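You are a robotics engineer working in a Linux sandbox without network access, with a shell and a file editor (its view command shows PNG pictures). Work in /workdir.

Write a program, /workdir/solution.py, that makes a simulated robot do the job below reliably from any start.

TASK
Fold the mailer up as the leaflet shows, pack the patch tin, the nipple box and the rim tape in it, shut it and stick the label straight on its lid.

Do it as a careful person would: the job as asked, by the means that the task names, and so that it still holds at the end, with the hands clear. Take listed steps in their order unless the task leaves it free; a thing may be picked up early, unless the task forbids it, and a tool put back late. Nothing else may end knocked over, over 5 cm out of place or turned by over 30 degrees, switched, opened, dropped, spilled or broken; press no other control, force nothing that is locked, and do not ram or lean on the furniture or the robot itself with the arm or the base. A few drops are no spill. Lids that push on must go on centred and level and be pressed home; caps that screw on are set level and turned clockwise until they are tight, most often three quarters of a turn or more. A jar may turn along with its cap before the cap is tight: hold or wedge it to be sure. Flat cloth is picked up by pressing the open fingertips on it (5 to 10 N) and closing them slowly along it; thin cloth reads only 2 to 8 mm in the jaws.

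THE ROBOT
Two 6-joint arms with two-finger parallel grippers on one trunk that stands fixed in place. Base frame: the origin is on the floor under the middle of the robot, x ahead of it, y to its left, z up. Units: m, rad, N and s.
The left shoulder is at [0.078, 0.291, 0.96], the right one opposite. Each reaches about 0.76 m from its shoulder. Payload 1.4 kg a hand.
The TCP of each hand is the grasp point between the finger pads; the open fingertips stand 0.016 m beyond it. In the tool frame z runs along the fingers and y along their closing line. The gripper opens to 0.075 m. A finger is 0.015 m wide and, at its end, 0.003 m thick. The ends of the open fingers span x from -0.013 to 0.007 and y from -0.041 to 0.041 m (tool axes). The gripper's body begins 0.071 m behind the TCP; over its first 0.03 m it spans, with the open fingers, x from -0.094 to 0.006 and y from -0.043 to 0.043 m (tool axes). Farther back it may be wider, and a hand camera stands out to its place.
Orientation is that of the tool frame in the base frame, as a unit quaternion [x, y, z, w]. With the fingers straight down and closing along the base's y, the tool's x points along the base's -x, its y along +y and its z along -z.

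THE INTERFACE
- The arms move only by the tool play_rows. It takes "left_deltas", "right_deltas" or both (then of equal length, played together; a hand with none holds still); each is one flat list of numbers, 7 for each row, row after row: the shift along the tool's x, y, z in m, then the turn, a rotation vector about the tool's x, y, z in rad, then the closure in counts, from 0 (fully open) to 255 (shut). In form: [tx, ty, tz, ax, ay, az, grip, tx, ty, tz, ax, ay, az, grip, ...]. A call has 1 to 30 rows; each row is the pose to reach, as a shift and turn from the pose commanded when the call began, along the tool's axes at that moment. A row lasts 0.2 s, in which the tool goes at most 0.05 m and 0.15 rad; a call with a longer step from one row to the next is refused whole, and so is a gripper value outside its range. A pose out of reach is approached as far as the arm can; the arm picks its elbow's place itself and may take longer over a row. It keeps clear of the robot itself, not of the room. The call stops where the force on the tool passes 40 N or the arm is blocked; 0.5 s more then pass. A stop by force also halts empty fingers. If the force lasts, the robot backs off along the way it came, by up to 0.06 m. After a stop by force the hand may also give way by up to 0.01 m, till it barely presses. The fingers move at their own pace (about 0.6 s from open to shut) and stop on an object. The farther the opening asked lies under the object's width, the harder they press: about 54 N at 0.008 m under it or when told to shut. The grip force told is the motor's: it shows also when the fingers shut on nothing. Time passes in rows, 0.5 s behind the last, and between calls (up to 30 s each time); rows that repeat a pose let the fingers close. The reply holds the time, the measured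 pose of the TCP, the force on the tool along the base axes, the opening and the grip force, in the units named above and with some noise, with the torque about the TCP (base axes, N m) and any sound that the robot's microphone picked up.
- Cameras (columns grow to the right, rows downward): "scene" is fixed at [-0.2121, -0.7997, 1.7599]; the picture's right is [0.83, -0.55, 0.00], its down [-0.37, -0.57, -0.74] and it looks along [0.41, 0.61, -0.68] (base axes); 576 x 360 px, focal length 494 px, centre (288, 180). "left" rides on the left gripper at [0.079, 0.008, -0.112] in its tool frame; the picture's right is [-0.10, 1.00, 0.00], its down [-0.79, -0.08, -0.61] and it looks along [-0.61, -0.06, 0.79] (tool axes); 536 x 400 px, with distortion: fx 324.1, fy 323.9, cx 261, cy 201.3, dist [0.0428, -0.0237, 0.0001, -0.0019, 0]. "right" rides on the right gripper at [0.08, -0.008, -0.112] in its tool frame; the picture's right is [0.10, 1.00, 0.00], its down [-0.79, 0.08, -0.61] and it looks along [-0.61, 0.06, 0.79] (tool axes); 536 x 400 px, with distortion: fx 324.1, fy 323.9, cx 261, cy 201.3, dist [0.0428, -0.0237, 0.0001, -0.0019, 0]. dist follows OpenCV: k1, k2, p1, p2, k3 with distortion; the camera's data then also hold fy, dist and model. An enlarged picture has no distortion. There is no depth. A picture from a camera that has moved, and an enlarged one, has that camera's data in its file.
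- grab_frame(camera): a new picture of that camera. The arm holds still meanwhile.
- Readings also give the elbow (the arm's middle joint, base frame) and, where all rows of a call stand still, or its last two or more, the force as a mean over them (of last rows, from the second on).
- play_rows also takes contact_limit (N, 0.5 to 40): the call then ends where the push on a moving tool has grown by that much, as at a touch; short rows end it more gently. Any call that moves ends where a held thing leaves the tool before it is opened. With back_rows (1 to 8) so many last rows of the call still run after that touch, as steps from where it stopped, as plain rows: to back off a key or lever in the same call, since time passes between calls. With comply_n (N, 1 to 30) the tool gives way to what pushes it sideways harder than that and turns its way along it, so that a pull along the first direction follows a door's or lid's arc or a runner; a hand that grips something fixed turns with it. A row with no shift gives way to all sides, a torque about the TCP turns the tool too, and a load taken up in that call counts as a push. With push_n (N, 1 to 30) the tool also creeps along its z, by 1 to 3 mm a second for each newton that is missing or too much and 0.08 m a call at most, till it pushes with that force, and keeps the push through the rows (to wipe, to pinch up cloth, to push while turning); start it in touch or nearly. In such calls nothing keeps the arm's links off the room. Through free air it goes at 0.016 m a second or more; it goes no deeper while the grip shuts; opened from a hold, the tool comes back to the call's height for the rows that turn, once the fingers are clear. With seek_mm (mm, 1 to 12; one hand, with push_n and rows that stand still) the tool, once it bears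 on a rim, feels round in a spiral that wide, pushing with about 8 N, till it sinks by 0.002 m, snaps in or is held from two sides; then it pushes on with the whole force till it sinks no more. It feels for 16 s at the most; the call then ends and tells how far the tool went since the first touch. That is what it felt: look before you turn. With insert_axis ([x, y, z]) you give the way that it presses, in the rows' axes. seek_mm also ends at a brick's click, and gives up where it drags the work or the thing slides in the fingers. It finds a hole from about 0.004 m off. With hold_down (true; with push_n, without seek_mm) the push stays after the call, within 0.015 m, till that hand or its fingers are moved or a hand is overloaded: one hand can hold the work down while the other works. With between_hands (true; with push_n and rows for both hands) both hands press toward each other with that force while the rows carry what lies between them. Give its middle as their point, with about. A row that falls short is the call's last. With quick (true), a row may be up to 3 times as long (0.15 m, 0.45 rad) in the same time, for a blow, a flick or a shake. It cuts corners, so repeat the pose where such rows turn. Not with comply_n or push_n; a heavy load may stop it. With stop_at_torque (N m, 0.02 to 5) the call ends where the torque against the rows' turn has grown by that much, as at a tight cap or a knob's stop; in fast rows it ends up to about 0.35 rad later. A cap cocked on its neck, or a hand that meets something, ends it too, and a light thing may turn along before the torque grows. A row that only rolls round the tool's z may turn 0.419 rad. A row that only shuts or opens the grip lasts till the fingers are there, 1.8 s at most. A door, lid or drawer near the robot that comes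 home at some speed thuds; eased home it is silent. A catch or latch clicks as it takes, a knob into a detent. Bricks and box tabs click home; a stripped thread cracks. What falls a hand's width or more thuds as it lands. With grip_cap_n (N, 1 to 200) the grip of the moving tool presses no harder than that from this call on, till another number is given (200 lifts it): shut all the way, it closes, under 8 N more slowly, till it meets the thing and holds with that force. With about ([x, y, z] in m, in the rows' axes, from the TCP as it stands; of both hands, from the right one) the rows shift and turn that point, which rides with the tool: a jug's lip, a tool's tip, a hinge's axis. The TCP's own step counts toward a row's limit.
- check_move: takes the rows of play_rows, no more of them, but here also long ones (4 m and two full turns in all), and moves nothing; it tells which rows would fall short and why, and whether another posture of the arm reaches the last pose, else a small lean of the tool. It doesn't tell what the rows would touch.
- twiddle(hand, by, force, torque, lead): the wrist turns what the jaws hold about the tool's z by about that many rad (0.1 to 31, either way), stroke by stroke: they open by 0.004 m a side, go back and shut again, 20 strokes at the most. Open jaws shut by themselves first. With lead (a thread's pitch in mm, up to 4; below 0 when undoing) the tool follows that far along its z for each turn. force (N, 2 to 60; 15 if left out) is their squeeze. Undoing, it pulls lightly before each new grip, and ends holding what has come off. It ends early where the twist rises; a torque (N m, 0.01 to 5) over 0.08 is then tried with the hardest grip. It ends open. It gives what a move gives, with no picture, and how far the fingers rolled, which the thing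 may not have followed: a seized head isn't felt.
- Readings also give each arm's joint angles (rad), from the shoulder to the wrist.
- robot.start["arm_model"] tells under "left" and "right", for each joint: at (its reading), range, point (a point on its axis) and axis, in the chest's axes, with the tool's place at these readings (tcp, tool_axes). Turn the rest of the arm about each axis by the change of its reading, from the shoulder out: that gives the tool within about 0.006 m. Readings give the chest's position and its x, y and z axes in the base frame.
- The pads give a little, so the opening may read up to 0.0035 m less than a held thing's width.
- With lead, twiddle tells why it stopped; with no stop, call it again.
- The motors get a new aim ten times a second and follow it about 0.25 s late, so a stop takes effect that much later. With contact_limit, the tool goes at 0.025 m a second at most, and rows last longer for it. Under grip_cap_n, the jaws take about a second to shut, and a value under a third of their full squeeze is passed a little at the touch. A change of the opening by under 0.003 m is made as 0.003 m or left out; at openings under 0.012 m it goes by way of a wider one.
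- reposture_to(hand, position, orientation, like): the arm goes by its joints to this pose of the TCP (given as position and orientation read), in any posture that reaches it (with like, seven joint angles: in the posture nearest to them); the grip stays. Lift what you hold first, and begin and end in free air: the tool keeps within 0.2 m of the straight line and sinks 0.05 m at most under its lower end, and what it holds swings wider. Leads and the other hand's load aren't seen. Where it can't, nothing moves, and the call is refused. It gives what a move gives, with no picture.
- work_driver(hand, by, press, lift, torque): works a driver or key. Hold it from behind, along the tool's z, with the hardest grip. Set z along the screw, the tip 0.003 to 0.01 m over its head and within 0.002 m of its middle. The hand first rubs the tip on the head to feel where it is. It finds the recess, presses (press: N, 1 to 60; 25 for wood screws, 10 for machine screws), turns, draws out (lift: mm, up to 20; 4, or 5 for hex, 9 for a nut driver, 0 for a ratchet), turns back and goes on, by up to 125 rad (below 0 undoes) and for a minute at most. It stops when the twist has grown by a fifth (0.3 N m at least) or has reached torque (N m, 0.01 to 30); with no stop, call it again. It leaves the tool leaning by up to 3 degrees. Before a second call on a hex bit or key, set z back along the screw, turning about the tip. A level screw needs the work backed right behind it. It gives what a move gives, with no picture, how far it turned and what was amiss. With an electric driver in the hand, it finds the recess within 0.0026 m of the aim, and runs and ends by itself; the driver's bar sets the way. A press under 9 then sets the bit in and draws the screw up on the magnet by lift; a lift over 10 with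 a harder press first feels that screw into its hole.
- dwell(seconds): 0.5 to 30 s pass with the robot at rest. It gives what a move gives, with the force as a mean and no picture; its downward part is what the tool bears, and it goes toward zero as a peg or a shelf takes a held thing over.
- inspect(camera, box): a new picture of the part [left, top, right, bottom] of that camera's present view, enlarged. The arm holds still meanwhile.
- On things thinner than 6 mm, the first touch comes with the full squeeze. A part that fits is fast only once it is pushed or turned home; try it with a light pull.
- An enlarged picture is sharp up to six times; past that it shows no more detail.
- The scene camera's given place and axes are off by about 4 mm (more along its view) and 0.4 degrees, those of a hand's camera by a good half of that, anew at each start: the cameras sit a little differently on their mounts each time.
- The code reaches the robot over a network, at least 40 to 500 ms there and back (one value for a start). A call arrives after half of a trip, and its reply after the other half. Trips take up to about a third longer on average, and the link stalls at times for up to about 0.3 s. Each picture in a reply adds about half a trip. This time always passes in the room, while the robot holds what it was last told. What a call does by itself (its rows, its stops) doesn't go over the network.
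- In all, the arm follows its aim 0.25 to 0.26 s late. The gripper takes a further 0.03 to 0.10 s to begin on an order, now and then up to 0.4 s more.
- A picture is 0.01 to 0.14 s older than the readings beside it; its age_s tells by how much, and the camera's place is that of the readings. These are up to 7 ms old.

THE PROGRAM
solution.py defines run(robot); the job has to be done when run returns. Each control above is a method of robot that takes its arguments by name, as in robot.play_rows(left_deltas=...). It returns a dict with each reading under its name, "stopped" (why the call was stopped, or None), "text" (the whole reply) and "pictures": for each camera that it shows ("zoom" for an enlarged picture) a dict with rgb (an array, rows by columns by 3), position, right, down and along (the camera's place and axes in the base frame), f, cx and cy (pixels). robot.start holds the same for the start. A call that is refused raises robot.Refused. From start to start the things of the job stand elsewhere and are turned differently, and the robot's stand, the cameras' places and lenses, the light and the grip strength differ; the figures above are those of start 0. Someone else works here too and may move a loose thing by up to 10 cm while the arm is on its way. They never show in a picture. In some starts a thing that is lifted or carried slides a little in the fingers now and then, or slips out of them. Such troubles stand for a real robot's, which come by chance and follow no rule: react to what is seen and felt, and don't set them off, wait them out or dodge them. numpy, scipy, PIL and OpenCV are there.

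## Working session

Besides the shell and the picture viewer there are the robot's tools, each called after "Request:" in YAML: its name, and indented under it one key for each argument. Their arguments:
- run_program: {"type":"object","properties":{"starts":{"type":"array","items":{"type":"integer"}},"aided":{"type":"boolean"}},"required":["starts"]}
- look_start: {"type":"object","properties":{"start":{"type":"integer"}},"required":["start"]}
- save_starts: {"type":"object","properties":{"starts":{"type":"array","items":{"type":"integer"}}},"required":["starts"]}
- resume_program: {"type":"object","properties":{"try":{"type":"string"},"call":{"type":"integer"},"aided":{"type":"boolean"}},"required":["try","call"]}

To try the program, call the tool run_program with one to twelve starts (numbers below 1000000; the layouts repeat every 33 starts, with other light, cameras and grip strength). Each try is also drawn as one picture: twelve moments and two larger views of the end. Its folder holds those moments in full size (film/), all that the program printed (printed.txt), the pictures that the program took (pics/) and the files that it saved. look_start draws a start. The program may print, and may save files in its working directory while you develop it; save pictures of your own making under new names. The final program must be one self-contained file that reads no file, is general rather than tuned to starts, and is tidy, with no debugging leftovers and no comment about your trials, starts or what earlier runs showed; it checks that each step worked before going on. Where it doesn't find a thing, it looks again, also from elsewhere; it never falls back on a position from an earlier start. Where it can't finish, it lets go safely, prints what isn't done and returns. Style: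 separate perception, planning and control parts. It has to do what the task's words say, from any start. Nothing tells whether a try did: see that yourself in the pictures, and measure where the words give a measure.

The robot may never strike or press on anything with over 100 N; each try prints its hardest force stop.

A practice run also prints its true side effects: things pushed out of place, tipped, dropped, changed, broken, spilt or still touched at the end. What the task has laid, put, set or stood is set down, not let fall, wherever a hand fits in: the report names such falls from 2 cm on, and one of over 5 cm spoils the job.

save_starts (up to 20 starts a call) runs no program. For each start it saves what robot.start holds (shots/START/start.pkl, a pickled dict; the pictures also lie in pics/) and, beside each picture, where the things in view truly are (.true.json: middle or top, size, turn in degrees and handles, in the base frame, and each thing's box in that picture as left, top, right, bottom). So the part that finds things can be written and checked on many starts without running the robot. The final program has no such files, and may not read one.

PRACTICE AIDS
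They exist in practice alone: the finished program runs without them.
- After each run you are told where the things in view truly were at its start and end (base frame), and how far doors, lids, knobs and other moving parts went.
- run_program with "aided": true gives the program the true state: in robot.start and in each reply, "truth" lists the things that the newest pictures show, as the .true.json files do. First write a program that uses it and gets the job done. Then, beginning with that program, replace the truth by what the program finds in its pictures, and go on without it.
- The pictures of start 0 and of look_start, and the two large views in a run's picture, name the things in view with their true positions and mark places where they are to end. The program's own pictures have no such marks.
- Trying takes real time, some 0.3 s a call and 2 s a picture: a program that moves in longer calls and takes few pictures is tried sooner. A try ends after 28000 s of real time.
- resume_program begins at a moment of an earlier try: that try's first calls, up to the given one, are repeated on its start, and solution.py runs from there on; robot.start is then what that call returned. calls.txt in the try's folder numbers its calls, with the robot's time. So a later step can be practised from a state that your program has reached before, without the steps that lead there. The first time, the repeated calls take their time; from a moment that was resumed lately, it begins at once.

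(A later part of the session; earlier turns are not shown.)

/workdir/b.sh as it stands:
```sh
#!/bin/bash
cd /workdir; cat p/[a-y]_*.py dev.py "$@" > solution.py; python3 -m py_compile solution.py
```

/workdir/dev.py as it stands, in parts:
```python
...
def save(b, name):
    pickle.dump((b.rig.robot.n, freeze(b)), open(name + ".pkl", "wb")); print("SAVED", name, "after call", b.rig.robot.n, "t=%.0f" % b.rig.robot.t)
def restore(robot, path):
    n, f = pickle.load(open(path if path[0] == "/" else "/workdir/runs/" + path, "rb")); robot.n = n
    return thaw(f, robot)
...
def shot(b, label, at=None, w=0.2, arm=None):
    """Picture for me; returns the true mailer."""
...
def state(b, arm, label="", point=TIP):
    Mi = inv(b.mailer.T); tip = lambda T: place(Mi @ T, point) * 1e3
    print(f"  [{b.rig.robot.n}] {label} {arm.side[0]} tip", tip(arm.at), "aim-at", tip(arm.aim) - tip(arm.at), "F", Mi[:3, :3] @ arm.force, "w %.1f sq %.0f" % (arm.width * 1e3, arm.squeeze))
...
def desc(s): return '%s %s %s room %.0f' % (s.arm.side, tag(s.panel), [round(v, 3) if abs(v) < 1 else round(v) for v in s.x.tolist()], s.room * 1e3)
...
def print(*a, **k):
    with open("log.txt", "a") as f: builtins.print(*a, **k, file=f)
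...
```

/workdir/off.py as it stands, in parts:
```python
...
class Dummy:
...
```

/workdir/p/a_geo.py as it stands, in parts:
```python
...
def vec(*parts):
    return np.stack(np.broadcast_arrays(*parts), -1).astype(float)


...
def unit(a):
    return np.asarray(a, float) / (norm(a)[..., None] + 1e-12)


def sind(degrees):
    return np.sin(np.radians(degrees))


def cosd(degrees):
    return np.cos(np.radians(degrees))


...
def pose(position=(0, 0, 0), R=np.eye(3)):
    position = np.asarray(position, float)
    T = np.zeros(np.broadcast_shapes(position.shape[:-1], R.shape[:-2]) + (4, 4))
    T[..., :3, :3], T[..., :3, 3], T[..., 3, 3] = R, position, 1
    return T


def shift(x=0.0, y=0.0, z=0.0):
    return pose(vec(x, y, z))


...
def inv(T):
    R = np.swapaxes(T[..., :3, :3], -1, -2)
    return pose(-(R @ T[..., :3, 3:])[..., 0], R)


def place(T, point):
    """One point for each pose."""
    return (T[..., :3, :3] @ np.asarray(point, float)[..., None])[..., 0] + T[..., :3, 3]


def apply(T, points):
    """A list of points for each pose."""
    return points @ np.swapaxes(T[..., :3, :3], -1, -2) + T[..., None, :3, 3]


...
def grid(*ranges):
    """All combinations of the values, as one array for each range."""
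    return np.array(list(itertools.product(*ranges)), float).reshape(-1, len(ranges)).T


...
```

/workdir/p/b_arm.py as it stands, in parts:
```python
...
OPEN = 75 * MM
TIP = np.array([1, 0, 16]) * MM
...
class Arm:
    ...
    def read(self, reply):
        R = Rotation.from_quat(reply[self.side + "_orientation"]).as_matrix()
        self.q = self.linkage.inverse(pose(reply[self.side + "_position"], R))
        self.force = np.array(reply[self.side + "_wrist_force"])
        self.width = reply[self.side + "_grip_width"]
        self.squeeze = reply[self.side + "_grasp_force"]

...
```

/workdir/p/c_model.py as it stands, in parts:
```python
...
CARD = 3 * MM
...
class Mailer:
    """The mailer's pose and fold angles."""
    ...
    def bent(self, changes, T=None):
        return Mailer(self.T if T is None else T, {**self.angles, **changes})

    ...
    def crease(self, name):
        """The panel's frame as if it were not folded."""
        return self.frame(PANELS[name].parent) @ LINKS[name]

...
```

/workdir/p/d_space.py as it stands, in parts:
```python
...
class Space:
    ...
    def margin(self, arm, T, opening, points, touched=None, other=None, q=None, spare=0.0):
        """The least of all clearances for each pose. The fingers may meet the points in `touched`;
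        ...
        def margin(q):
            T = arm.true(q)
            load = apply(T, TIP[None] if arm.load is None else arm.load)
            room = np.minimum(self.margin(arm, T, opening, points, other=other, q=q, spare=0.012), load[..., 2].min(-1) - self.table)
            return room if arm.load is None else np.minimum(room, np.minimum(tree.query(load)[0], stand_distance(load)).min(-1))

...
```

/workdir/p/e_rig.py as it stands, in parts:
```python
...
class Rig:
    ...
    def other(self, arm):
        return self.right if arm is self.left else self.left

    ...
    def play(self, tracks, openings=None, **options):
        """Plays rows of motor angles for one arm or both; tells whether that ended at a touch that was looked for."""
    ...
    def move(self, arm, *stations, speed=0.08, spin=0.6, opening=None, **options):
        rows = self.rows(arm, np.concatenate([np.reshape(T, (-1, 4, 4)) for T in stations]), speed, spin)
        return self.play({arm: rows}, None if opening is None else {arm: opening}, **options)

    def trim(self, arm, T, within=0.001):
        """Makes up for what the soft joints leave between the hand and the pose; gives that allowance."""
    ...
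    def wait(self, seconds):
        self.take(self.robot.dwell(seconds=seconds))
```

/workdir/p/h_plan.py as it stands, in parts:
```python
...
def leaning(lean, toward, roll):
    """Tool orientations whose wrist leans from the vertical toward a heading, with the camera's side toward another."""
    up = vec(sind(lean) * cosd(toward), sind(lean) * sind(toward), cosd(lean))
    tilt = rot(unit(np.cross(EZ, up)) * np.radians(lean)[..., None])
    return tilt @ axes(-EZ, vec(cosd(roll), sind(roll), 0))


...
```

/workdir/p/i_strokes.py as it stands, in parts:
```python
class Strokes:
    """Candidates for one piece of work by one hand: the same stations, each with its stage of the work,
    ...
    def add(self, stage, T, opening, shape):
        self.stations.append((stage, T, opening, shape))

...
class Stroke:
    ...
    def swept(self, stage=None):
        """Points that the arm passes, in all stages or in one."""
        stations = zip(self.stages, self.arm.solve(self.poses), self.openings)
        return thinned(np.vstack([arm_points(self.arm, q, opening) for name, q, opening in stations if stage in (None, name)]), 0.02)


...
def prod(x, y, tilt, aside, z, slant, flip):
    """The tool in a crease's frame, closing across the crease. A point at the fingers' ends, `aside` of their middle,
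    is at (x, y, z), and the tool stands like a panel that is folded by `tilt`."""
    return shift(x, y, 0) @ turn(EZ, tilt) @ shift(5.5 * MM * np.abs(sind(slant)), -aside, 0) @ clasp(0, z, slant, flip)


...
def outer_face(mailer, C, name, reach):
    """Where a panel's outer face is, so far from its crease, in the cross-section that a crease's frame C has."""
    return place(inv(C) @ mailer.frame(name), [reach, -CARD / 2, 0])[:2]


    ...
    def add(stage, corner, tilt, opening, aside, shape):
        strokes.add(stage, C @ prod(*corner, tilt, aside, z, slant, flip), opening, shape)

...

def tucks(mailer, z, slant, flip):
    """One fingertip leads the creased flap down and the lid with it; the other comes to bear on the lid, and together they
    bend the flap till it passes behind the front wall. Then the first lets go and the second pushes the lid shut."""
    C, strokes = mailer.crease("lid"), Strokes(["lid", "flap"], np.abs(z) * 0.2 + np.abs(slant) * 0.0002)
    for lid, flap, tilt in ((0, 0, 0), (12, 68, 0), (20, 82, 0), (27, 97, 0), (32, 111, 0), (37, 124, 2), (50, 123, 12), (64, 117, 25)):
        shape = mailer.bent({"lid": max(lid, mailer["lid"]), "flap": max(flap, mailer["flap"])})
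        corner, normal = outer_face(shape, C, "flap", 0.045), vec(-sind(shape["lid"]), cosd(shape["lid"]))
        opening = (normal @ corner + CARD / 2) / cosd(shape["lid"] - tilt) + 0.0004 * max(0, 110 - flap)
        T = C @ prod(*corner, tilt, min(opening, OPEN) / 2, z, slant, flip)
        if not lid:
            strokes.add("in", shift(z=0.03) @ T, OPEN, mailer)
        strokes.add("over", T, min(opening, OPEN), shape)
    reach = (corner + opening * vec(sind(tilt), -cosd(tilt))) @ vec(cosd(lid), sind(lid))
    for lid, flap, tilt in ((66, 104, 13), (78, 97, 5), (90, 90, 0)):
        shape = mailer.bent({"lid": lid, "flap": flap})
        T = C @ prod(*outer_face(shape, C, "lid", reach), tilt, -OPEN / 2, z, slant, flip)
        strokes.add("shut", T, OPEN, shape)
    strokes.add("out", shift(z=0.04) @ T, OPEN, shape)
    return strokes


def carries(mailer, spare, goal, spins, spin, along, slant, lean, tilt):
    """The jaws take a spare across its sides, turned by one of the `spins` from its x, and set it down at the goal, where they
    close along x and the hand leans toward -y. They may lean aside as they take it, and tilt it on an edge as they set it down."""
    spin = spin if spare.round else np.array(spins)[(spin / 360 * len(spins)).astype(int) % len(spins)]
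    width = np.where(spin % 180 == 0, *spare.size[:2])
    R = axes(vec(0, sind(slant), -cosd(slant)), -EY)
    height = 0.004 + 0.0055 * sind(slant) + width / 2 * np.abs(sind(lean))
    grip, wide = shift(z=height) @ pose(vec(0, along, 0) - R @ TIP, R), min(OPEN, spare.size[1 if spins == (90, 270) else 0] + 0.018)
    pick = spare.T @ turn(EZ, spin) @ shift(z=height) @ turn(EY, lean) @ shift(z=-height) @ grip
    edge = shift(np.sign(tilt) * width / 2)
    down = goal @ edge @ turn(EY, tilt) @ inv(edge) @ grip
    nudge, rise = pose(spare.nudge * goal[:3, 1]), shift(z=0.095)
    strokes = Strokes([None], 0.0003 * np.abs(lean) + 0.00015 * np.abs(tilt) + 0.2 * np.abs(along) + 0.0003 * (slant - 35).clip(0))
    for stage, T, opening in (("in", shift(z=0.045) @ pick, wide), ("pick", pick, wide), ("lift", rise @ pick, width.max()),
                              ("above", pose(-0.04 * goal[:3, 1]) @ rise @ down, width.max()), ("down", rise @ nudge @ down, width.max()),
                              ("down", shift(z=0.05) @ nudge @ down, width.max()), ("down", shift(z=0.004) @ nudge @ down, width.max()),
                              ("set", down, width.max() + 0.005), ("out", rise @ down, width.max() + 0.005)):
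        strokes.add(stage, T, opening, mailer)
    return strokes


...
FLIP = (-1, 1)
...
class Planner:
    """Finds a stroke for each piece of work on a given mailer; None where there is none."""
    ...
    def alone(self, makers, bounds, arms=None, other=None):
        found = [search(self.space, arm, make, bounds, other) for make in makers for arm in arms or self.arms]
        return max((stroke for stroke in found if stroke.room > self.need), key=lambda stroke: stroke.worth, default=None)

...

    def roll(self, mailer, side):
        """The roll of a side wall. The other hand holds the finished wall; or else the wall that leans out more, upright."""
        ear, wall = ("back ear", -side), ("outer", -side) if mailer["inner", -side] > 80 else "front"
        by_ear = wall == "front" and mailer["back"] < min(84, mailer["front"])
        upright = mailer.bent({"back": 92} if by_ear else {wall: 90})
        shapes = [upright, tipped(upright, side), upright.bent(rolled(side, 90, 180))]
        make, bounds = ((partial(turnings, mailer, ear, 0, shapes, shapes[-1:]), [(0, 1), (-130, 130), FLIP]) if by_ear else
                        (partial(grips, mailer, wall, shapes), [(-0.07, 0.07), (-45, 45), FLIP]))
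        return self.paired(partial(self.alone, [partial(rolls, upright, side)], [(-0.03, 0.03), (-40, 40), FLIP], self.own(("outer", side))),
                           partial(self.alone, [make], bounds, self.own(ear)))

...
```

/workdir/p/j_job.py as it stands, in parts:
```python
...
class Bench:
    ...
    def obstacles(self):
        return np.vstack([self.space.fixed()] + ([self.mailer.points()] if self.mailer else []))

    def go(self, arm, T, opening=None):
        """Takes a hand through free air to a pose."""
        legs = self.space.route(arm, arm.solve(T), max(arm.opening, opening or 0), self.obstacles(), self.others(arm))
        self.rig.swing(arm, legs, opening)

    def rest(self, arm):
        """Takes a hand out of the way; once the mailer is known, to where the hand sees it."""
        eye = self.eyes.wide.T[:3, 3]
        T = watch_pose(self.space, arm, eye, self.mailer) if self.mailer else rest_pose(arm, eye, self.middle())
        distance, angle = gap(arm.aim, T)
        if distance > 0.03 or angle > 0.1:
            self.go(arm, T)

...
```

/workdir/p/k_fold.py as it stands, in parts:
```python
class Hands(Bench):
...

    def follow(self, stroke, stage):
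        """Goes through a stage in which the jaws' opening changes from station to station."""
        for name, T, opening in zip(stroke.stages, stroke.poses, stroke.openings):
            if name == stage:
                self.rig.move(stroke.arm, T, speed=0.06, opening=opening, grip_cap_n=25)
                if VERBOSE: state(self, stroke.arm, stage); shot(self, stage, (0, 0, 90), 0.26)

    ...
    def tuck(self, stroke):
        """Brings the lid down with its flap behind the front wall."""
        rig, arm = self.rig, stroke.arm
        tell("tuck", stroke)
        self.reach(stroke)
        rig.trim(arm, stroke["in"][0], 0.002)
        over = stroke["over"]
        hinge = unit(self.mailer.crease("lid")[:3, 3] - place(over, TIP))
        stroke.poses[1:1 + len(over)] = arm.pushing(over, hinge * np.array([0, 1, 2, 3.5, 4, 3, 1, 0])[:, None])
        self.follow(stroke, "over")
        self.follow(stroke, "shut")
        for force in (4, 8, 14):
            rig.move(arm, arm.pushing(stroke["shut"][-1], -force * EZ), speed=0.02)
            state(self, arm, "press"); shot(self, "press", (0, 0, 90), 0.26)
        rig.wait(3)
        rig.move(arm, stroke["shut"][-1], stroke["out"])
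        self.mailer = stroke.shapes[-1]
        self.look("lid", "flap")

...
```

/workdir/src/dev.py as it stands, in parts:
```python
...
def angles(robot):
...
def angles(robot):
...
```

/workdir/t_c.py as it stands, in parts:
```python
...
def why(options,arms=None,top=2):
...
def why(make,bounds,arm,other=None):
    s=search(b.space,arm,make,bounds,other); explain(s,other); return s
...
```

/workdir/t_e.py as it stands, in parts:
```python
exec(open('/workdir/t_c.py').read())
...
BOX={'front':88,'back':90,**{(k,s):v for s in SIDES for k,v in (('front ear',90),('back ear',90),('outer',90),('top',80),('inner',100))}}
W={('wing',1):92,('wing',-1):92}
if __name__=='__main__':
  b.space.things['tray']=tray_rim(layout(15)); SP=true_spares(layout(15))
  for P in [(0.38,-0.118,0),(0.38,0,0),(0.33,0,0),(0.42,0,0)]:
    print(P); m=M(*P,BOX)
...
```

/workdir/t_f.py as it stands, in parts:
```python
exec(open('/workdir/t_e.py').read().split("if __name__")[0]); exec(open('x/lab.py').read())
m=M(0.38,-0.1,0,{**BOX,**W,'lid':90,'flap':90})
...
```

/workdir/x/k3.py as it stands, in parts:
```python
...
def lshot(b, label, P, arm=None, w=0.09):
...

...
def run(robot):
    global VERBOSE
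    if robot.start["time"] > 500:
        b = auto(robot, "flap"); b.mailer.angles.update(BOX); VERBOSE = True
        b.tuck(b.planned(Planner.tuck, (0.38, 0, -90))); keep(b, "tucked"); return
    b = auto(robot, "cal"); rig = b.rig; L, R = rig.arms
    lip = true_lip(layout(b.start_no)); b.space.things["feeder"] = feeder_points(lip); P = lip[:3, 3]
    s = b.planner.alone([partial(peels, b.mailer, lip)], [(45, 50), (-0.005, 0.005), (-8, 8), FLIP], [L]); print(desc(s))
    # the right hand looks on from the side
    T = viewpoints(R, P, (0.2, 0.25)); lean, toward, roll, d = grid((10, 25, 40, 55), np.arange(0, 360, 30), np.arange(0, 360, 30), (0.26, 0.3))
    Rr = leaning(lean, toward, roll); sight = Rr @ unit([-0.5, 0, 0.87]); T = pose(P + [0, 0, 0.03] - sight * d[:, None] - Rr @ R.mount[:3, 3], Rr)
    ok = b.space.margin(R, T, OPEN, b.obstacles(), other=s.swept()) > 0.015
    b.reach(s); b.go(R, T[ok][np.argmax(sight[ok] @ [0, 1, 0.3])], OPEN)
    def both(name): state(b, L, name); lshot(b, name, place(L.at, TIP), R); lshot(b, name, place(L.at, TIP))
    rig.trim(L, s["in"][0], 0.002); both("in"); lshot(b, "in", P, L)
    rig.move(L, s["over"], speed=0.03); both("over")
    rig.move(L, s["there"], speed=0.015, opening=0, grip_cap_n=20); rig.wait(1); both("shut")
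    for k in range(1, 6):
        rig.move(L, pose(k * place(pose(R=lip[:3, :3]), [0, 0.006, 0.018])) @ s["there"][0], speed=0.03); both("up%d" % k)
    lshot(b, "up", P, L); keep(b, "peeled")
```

View /workdir/v/a.png

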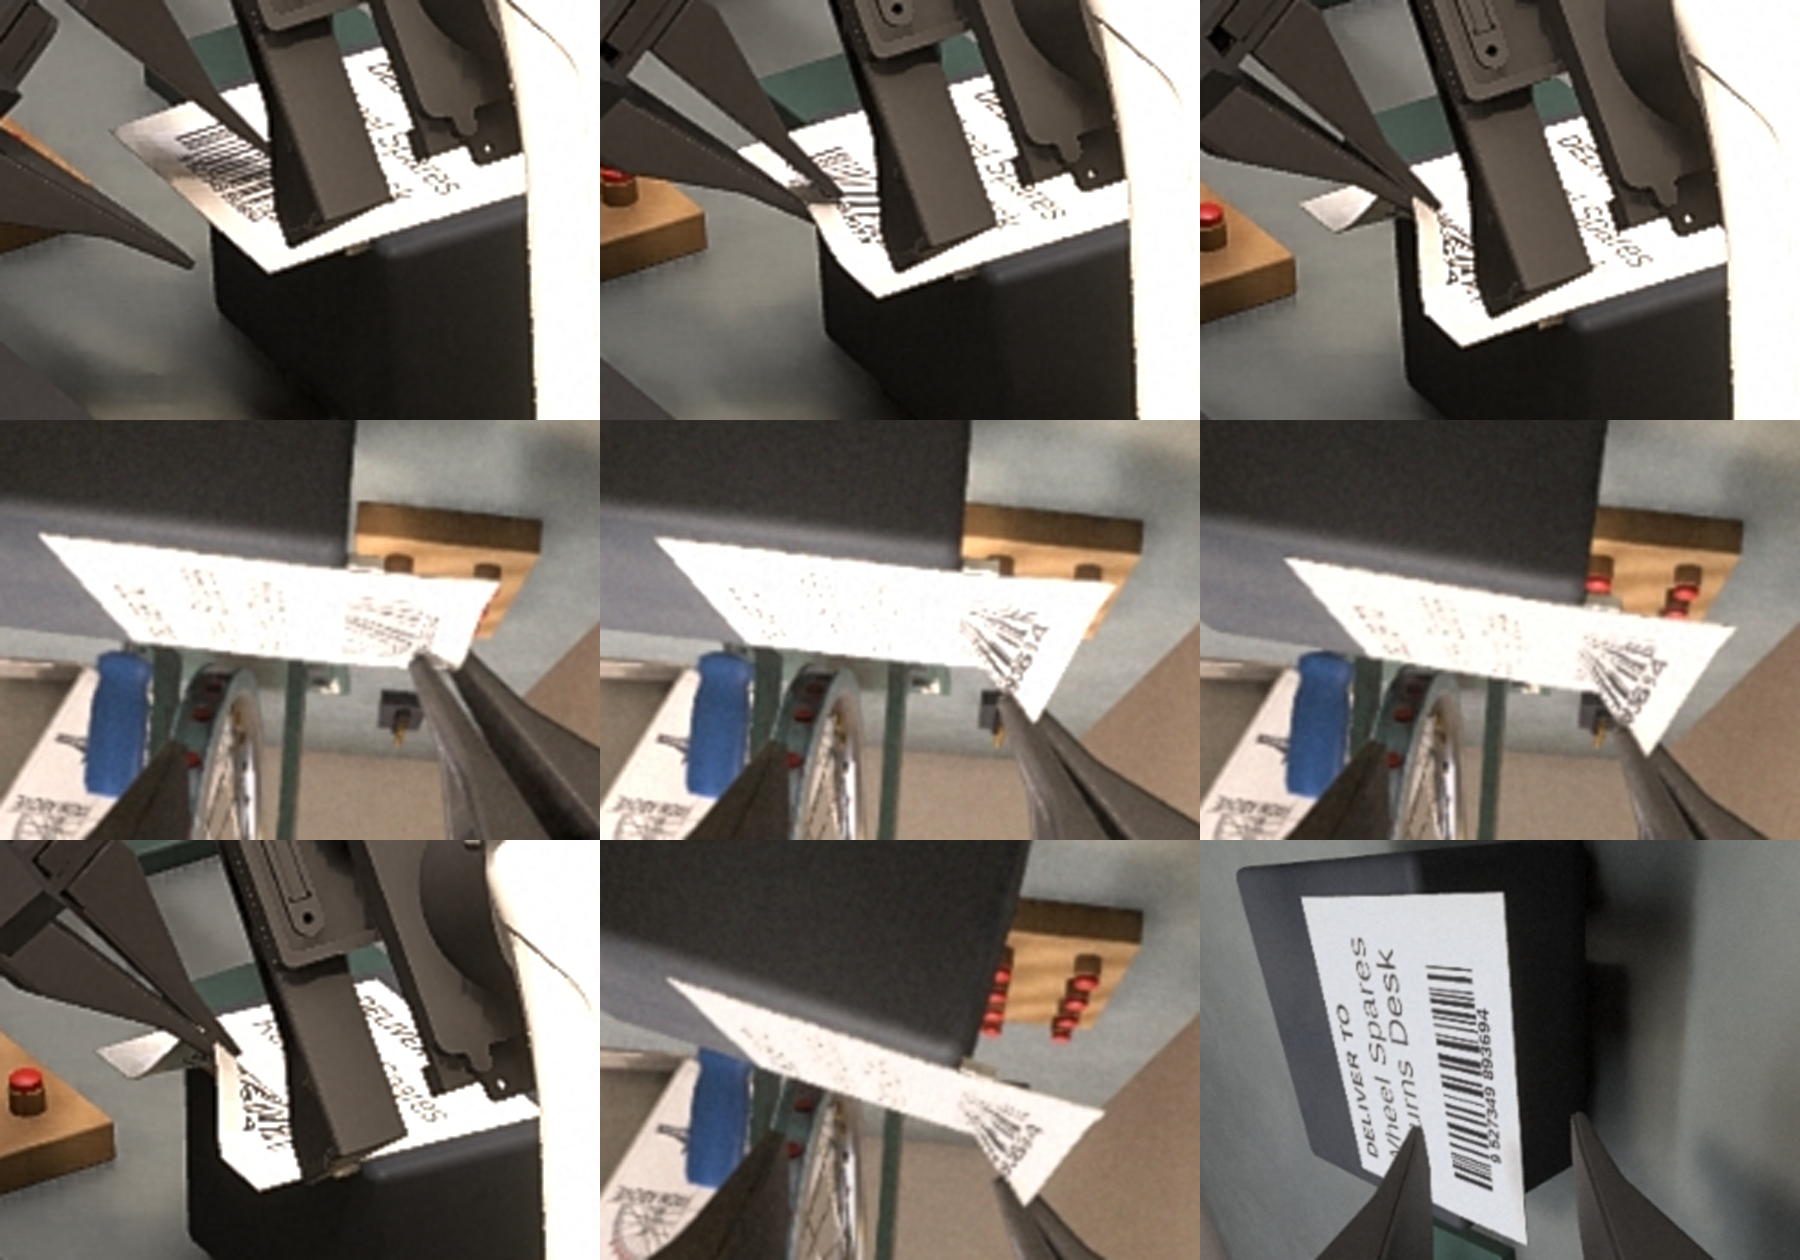

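```bash
cd /workdir && python3 - <<'EOF'
def sub(path, old, new, count=1):
    s=open(path).read(); assert old in s, (path, old[:60]); open(path,'w').write(s.replace(old,new,count))
s=open('p/i_strokes.py').read()
a=s.index('def tucks('); e=s.index('def carries(')
s=s[:a]+'''def tucks(mailer, z, slant, flip):
    """One fingertip leads the creased flap down and the lid with it, till the other comes to bear on the lid. Together they
    take the flap in behind the front wall. Then the first lets go and the second pushes the lid shut."""
    C, strokes = mailer.crease("lid"), Strokes(["lid", "flap"], np.abs(z) * 0.2 + np.abs(slant) * 0.0002)
    for lid, flap, tilt in ((0, 0, 0), (12, 68, 0), (20, 84, 0), (27, 100, -3), (33, 117, -5), (49, 117, 11), (65, 117, 27)):
        shape = mailer.bent({"lid": max(lid, mailer["lid"]), "flap": max(flap, mailer["flap"])})
        corner, normal = outer_face(shape, C, "flap", 0.04), vec(-sind(shape["lid"]), cosd(shape["lid"]))
        opening = min(0.06, (normal @ corner + CARD / 2) / cosd(shape["lid"] - tilt) + 0.0004 * (117 - flap))
        T = C @ prod(*corner, tilt, opening / 2, z, slant, flip)
        if not lid:
            strokes.add("in", shift(z=0.03) @ T, opening, mailer)
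        strokes.add("over" if flap < 100 else "pinch", T, opening, shape)
    reach = (corner + opening * vec(sind(tilt), -cosd(tilt))) @ vec(cosd(lid), sind(lid))
    for lid, flap, tilt, opening in ((67, 104, 14, 0.054), (70, 102, 5, 0.068), (80, 96, 0, 0.068), (90, 90, 0, 0.068)):
        shape = mailer.bent({"lid": lid, "flap": flap})
        T = C @ prod(*outer_face(shape, C, "lid", reach), tilt, -opening / 2, z, slant, flip)
        strokes.add("shut", T, opening, shape)
    strokes.add("out", shift(z=0.04) @ T, opening, shape)
    return strokes


'''+s[e:]
open('p/i_strokes.py','w').write(s)
s=open('p/k_fold.py').read()
a=s.index('    def follow('); e=s.index('    def roll(')
s=s[:a]+'''    def follow(self, stroke, *stages, exact=False):
        """Goes through stages in which the jaws' opening changes from station to station."""
        rig, arm, allowance = self.rig, stroke.arm, np.eye(4)
        for name, T, opening in zip(stroke.stages, stroke.poses, stroke.openings):
            if name in stages:
                rows = rig.rows(arm, allowance @ T, 0.06)
                rig.play({arm: rows}, {arm: np.linspace(arm.opening, opening, len(rows) + 1)[1:]}, grip_cap_n=25)
                if exact:
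                    allowance = rig.trim(arm, T, 0.002)
                if VERBOSE: state(self, arm, name); shot(self, name, (0, 0, 90), 0.26)

'''+s[e:]
a=s.index('        over = stroke["over"]\n        hinge'); e=s.index('        for force in (4, 8, 14)')
s=s[:a]+'''        self.follow(stroke, "over", "pinch", "shut", exact=True)
'''+s[e:]
open('p/k_fold.py','w').write(s)
s=open('x/k3.py').read()
a=s.index('    s = b.planner.alone([partial(peels')
s=s[:a]+'''    s = b.planner.alone([partial(peels, b.mailer, lip)], [(0, 50), (-0.005, 0.005), (-20, 20), FLIP]); print(desc(s))
    A, B = s.arm, rig.other(s.arm)
    lean, toward, roll, d = grid((10, 25, 40, 55), np.arange(0, 360, 30), np.arange(0, 360, 30), (0.26, 0.3))
    Rr = leaning(lean, toward, roll); sight = Rr @ unit([-0.5, 0, 0.87]); T = pose(P + [0, 0, 0.0] - sight * d[:, None] - Rr @ B.mount[:3, 3], Rr)
    ok = b.space.margin(B, T, OPEN, b.obstacles(), other=s.swept()) > 0.03
    b.rest(B); b.reach(s); b.go(B, T[ok][np.argmax(np.abs(sight[ok] @ lip[:3, 0]))], OPEN)
    b.mailer = Mailer(lip)
    def both(name): state(b, A, name); lshot(b, name, place(A.at, TIP), B); lshot(b, name, place(A.at, TIP))
    rig.trim(A, s["in"][0], 0.001)
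    rig.move(A, s["over"], speed=0.03); rig.trim(A, s["over"][0]); both("over")
    rig.move(A, s["there"], speed=0.015, opening=0, grip_cap_n=20); rig.wait(1); both("shut")
    for k in (4, 8, 12, 18, 25, 35, 50, 75):
        rig.move(A, pose(k * place(pose(R=lip[:3, :3]), [0, -0.001, 0.0])) @ s["there"][0], speed=0.02); both("pull%d" % k)
    lshot(b, "up", P, A); save(b, "peeled")
'''
open('x/k3.py','w').write(s)
exec(open('/workdir/t_e.py').read().split("if __name__")[0])
b=restore(Dummy(),'051_start15/flap.pkl'); PL=b.planner=Planner(b.space,b.rig.arms); b.mailer.angles.update(BOX); L,R=b.rig.arms
s=why(partial(tucks,b.mailer),[(-0.03, 0.03), (-35, 35), FLIP],R); print(np.round(s.openings,3)); print((apply(inv(b.mailer.T),place(s.poses,TIP))*1e3).round())
EOF
./b.sh x/k3.py
```

```text
    right lid [-0.0, 12, -0.258] room 14 cost 0.002 ['joint5@pinch7 14', 'own@pinch7 14', 'front@shut11 14', 'wR@pinch5 21']
[0.06  0.06  0.058 0.057 0.054 0.048 0.048 0.048 0.054 0.068 0.068 0.068 0.068]
[[ -0.  51. 235.]
 [ -0.  51. 205.]
 [ -0.  24. 188.]
 [ -0.   9. 167.]
 [ -0.   2. 146.]
 [ -0.   0. 129.]
 [ -0. -13. 111.]
 [ -0. -21.  90.]
 [ -0. -26.  93.]
 [ -0. -35.  93.]
 [ -0. -38.  86.]
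 [ -0. -39.  75.]
 [ -0. -39. 115.]]
```

```bash
cd /workdir && ls && wc -l p/*.py dev.py x/k3.py x/lab.py && cat x/k3.py
```

```text
__pycache__
an1.py
an2.py
an3.py
an4.py
an5.py
an6.py
b.sh
calall.pkl
dev.py
geo.py
hs.py
lg.sh
off.py
outl.py
p
pics
recal.py
rect.py
runs
shots
solution.py
src
start0
sv.py
t1.py
t_b.py
t_body.py
t_body2.py
t_c.py
t_d.py
t_e.py
t_f.py
t_find.py
t_g.py
t_look.py
t_meet.py
t_meet2.py
tools.py
top.py
truth.py
v
x
   165 p/a_geo.py
   152 p/b_arm.py
   128 p/c_model.py
   149 p/d_space.py
   107 p/e_rig.py
   325 p/f_see.py
    44 p/g_eyes.py
    57 p/h_plan.py
   498 p/i_strokes.py
    74 p/j_job.py
   232 p/k_fold.py
    42 p/l_steps.py
   125 dev.py
    48 x/k3.py
    19 x/lab.py
  2165 total

HANG = 0.024
SHEET = pose(R=np.array([[0, 0, -1], [-1, 0, 0], [0, 1, 0.0]]))
def peels(mailer, lip, tilt, z, slant, flip, depth=0.014):
    """The jaws take the label's free end, which they bend up by the tilt, and peel it off the feeder's lip."""
    grip = clasp(HANG - depth + 0.004 * np.abs(sind(slant)), z, slant, flip)
    C, strokes = lip @ SHEET, Strokes([None], 0.0002 * tilt + 0.0001 * np.abs(slant) + 0.2 * np.abs(z))
    T = C @ shift(HANG) @ turn(EZ, tilt) @ shift(-HANG, depth * np.tan(np.radians(tilt)) / 2) @ grip
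    strokes.add("in", T @ shift(z=-0.035), 0.036, mailer)
    strokes.add("over", T, 0.036, mailer)
    T = C @ turn(EZ, tilt) @ grip
    strokes.add("there", T, 0.0, mailer)
    strokes.add("up", shift(z=0.08) @ T, 0.0, mailer)
    return strokes
def true_lip(truth):
    t = [t for t in truth if t["name"] == "label"][0]
    return shift(*t["centre"]) @ turn(EZ, t["yaw"]) @ shift(0, -0.022, 0)
def feeder_points(lip):
    return block_points(lip @ shift(0, 0.059, -0.075), (0.12, 0.118, 0.075), 0.01)

def lshot(b, label, P, arm=None, w=0.09):
    NSHOT[0] += 1
    v = b.eyes.hand(arm) if arm else b.eyes.scene(P[None], w)
    cv2.imwrite(f"s{NSHOT[0]:02d}_{label}.png", v.rgb[:, :, ::-1])
    print("   ", label, [(t["centre"], t["size"], t["yaw"], t["tilt"], t["foot_top_z"]) for t in b.rig.robot.last if t["name"] == "label"])

@guarded
def run(robot):
    global VERBOSE
    if robot.start["time"] > 500:
        b = auto(robot, "flap"); b.mailer.angles.update(BOX); VERBOSE = True
        b.tuck(b.planned(Planner.tuck, (0.38, 0, -90))); keep(b, "tucked"); return
    b = auto(robot, "cal"); rig = b.rig; L, R = rig.arms
    lip = true_lip(layout(b.start_no)); b.space.things["feeder"] = feeder_points(lip); P = lip[:3, 3]
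    s = b.planner.alone([partial(peels, b.mailer, lip)], [(0, 50), (-0.005, 0.005), (-20, 20), FLIP]); print(desc(s))
    A, B = s.arm, rig.other(s.arm)
    lean, toward, roll, d = grid((10, 25, 40, 55), np.arange(0, 360, 30), np.arange(0, 360, 30), (0.26, 0.3))
    Rr = leaning(lean, toward, roll); sight = Rr @ unit([-0.5, 0, 0.87]); T = pose(P + [0, 0, 0.0] - sight * d[:, None] - Rr @ B.mount[:3, 3], Rr)
    ok = b.space.margin(B, T, OPEN, b.obstacles(), other=s.swept()) > 0.03
    b.rest(B); b.reach(s); b.go(B, T[ok][np.argmax(np.abs(sight[ok] @ lip[:3, 0]))], OPEN)
    b.mailer = Mailer(lip)
    def both(name): state(b, A, name); lshot(b, name, place(A.at, TIP), B); lshot(b, name, place(A.at, TIP))
    rig.trim(A, s["in"][0], 0.001)
    rig.move(A, s["over"], speed=0.03); rig.trim(A, s["over"][0]); both("over")
    rig.move(A, s["there"], speed=0.015, opening=0, grip_cap_n=20); rig.wait(1); both("shut")
    for k in (4, 8, 12, 18, 25, 35, 50, 75):
        rig.move(A, pose(k * place(pose(R=lip[:3, :3]), [0, -0.001, 0.0])) @ s["there"][0], speed=0.02); both("pull%d" % k)
    lshot(b, "up", P, A); save(b, "peeled")
```

Request:
resume_program:
  try: "051_start15"
  call: 568
  aided: true

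```text
start 15: the program ran to its end; ended at 1167 s after 53 calls; force stops 0; side effects: none; picture: runs/055_start15/film.png
truly, at the start (base frame, m): mailer middle [0.409, -0.049, 0.731], turned -115.0 degrees; patch tin middle [0.408, -0.476, 0.742], turned -153.0 degrees; mailer inside top [0.413, -0.051, 0.733], turned -115.0 degrees; nipple box middle [0.379, -0.41, 0.742], turned -162.0 degrees; rim tape middle [0.354, -0.34, 0.742], turned -157.0 degrees; label middle [0.332, 0.328, 0.805], turned -93.0 degrees; blue nipple driver middle [0.412, 0.49, 0.796], turned -90.0 degrees; label feeder middle [0.369, 0.326, 0.767], turned -93.0 degrees; driver holder middle [0.41, 0.49, 0.753], turned -90.0 degrees; mailer right inner wall middle [0.323, -0.234, 0.731], turned to 0.0 degrees (shut 90.0, open 0.0); spares tray middle [0.38, -0.407, 0.736], turned -157.0 degrees; mailer right wall top middle [0.339, -0.199, 0.731], turned to 0.0 degrees (shut 90.0, open 0.0); plug rack middle [0.285, 0.53, 0.741], turned -90.0 degrees; mailer right outer wall middle [0.356, -0.163, 0.731], turned to -0.0 degrees (shut 90.0, open 0.0); mailer right back ear middle [0.446, -0.188, 0.731], turned to 0.0 degrees (shut 90.0, open 0.0); mailer right front ear middle [0.28, -0.11, 0.731], turned to -0.0 degrees (shut 90.0, open 0.0)
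truly, at the end (base frame, m): mailer middle [0.377, -0.118, 0.731], turned -91.0 degrees; label middle [0.332, 0.328, 0.805], turned -93.0 degrees; mailer right wall top middle [0.375, -0.203, 0.805], turned to 78.6 degrees (shut 90.0, open 0.0); mailer right front ear middle [0.343, -0.203, 0.767], turned to 89.5 degrees (shut 90.0, open 0.0); mailer right lid wing middle [0.377, -0.195, 0.775], turned to 89.2 degrees (shut 90.0, open 0.0); mailer right outer wall middle [0.375, -0.207, 0.768], turned to 89.7 degrees (shut 90.0, open 0.0); mailer left wall top middle [0.378, -0.033, 0.805], turned to 78.7 degrees (shut 90.0, open 0.0); mailer right inner wall middle [0.375, -0.199, 0.77], turned to 100.7 degrees (shut 90.0, open 0.0); label feeder middle [0.369, 0.326, 0.767], turned -93.0 degrees; mailer left outer wall middle [0.378, -0.03, 0.768], turned to 89.7 degrees (shut 90.0, open 0.0); mailer left inner wall middle [0.378, -0.037, 0.77], turned to 100.6 degrees (shut 90.0, open 0.0); mailer lid middle [0.377, -0.118, 0.802], turned to 91.5 degrees (shut 90.0, open 0.0); spares tray middle [0.38, -0.407, 0.736], turned -157.0 degrees; mailer front wall middle [0.32, -0.117, 0.768], turned to 89.4 degrees (shut 90.0, open 0.0); mailer tuck flap middle [0.323, -0.117, 0.767], turned to 88.2 degrees (shut 90.0, open 0.0); mailer back wall middle [0.433, -0.119, 0.768], turned to 90.9 degrees (shut 90.0, open 0.0)
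truly, parts that move: mailer right inner wall turns from 90 (shut) to 0 (open) degrees: 0 at the start, 0 to 100.7 on the way, 100.7 at the end; mailer right wall top turns from 90 (shut) to 0 (open) degrees: 0 at the start, 0 to 78.6 on the way, 78.6 at the end; mailer right outer wall turns from 90 (shut) to 0 (open) degrees: -0 at the start, -0 to 89.7 on the way, 89.7 at the end; mailer right back ear turns from 90 (shut) to 0 (open) degrees: 0 at the start, 0 to 0 on the way, 0 at the end; mailer right front ear turns from 90 (shut) to 0 (open) degrees: -0 at the start, -0 to 89.5 on the way, 89.5 at the end; mailer right lid wing turns from 90 (shut) to 0 (open) degrees: 88.8 at the start, 88.8 to 89.2 on the way, 89.2 at the end; mailer tuck flap turns from 90 (shut) to 0 (open) degrees: 56.2 at the start, 56.2 to 123.8 on the way, 88.2 at the end; mailer lid turns from 90 (shut) to 0 (open) degrees: 1.3 at the start, 1.2 to 91.5 on the way, 91.5 at the end
real 109 s, cpu 8 s
```

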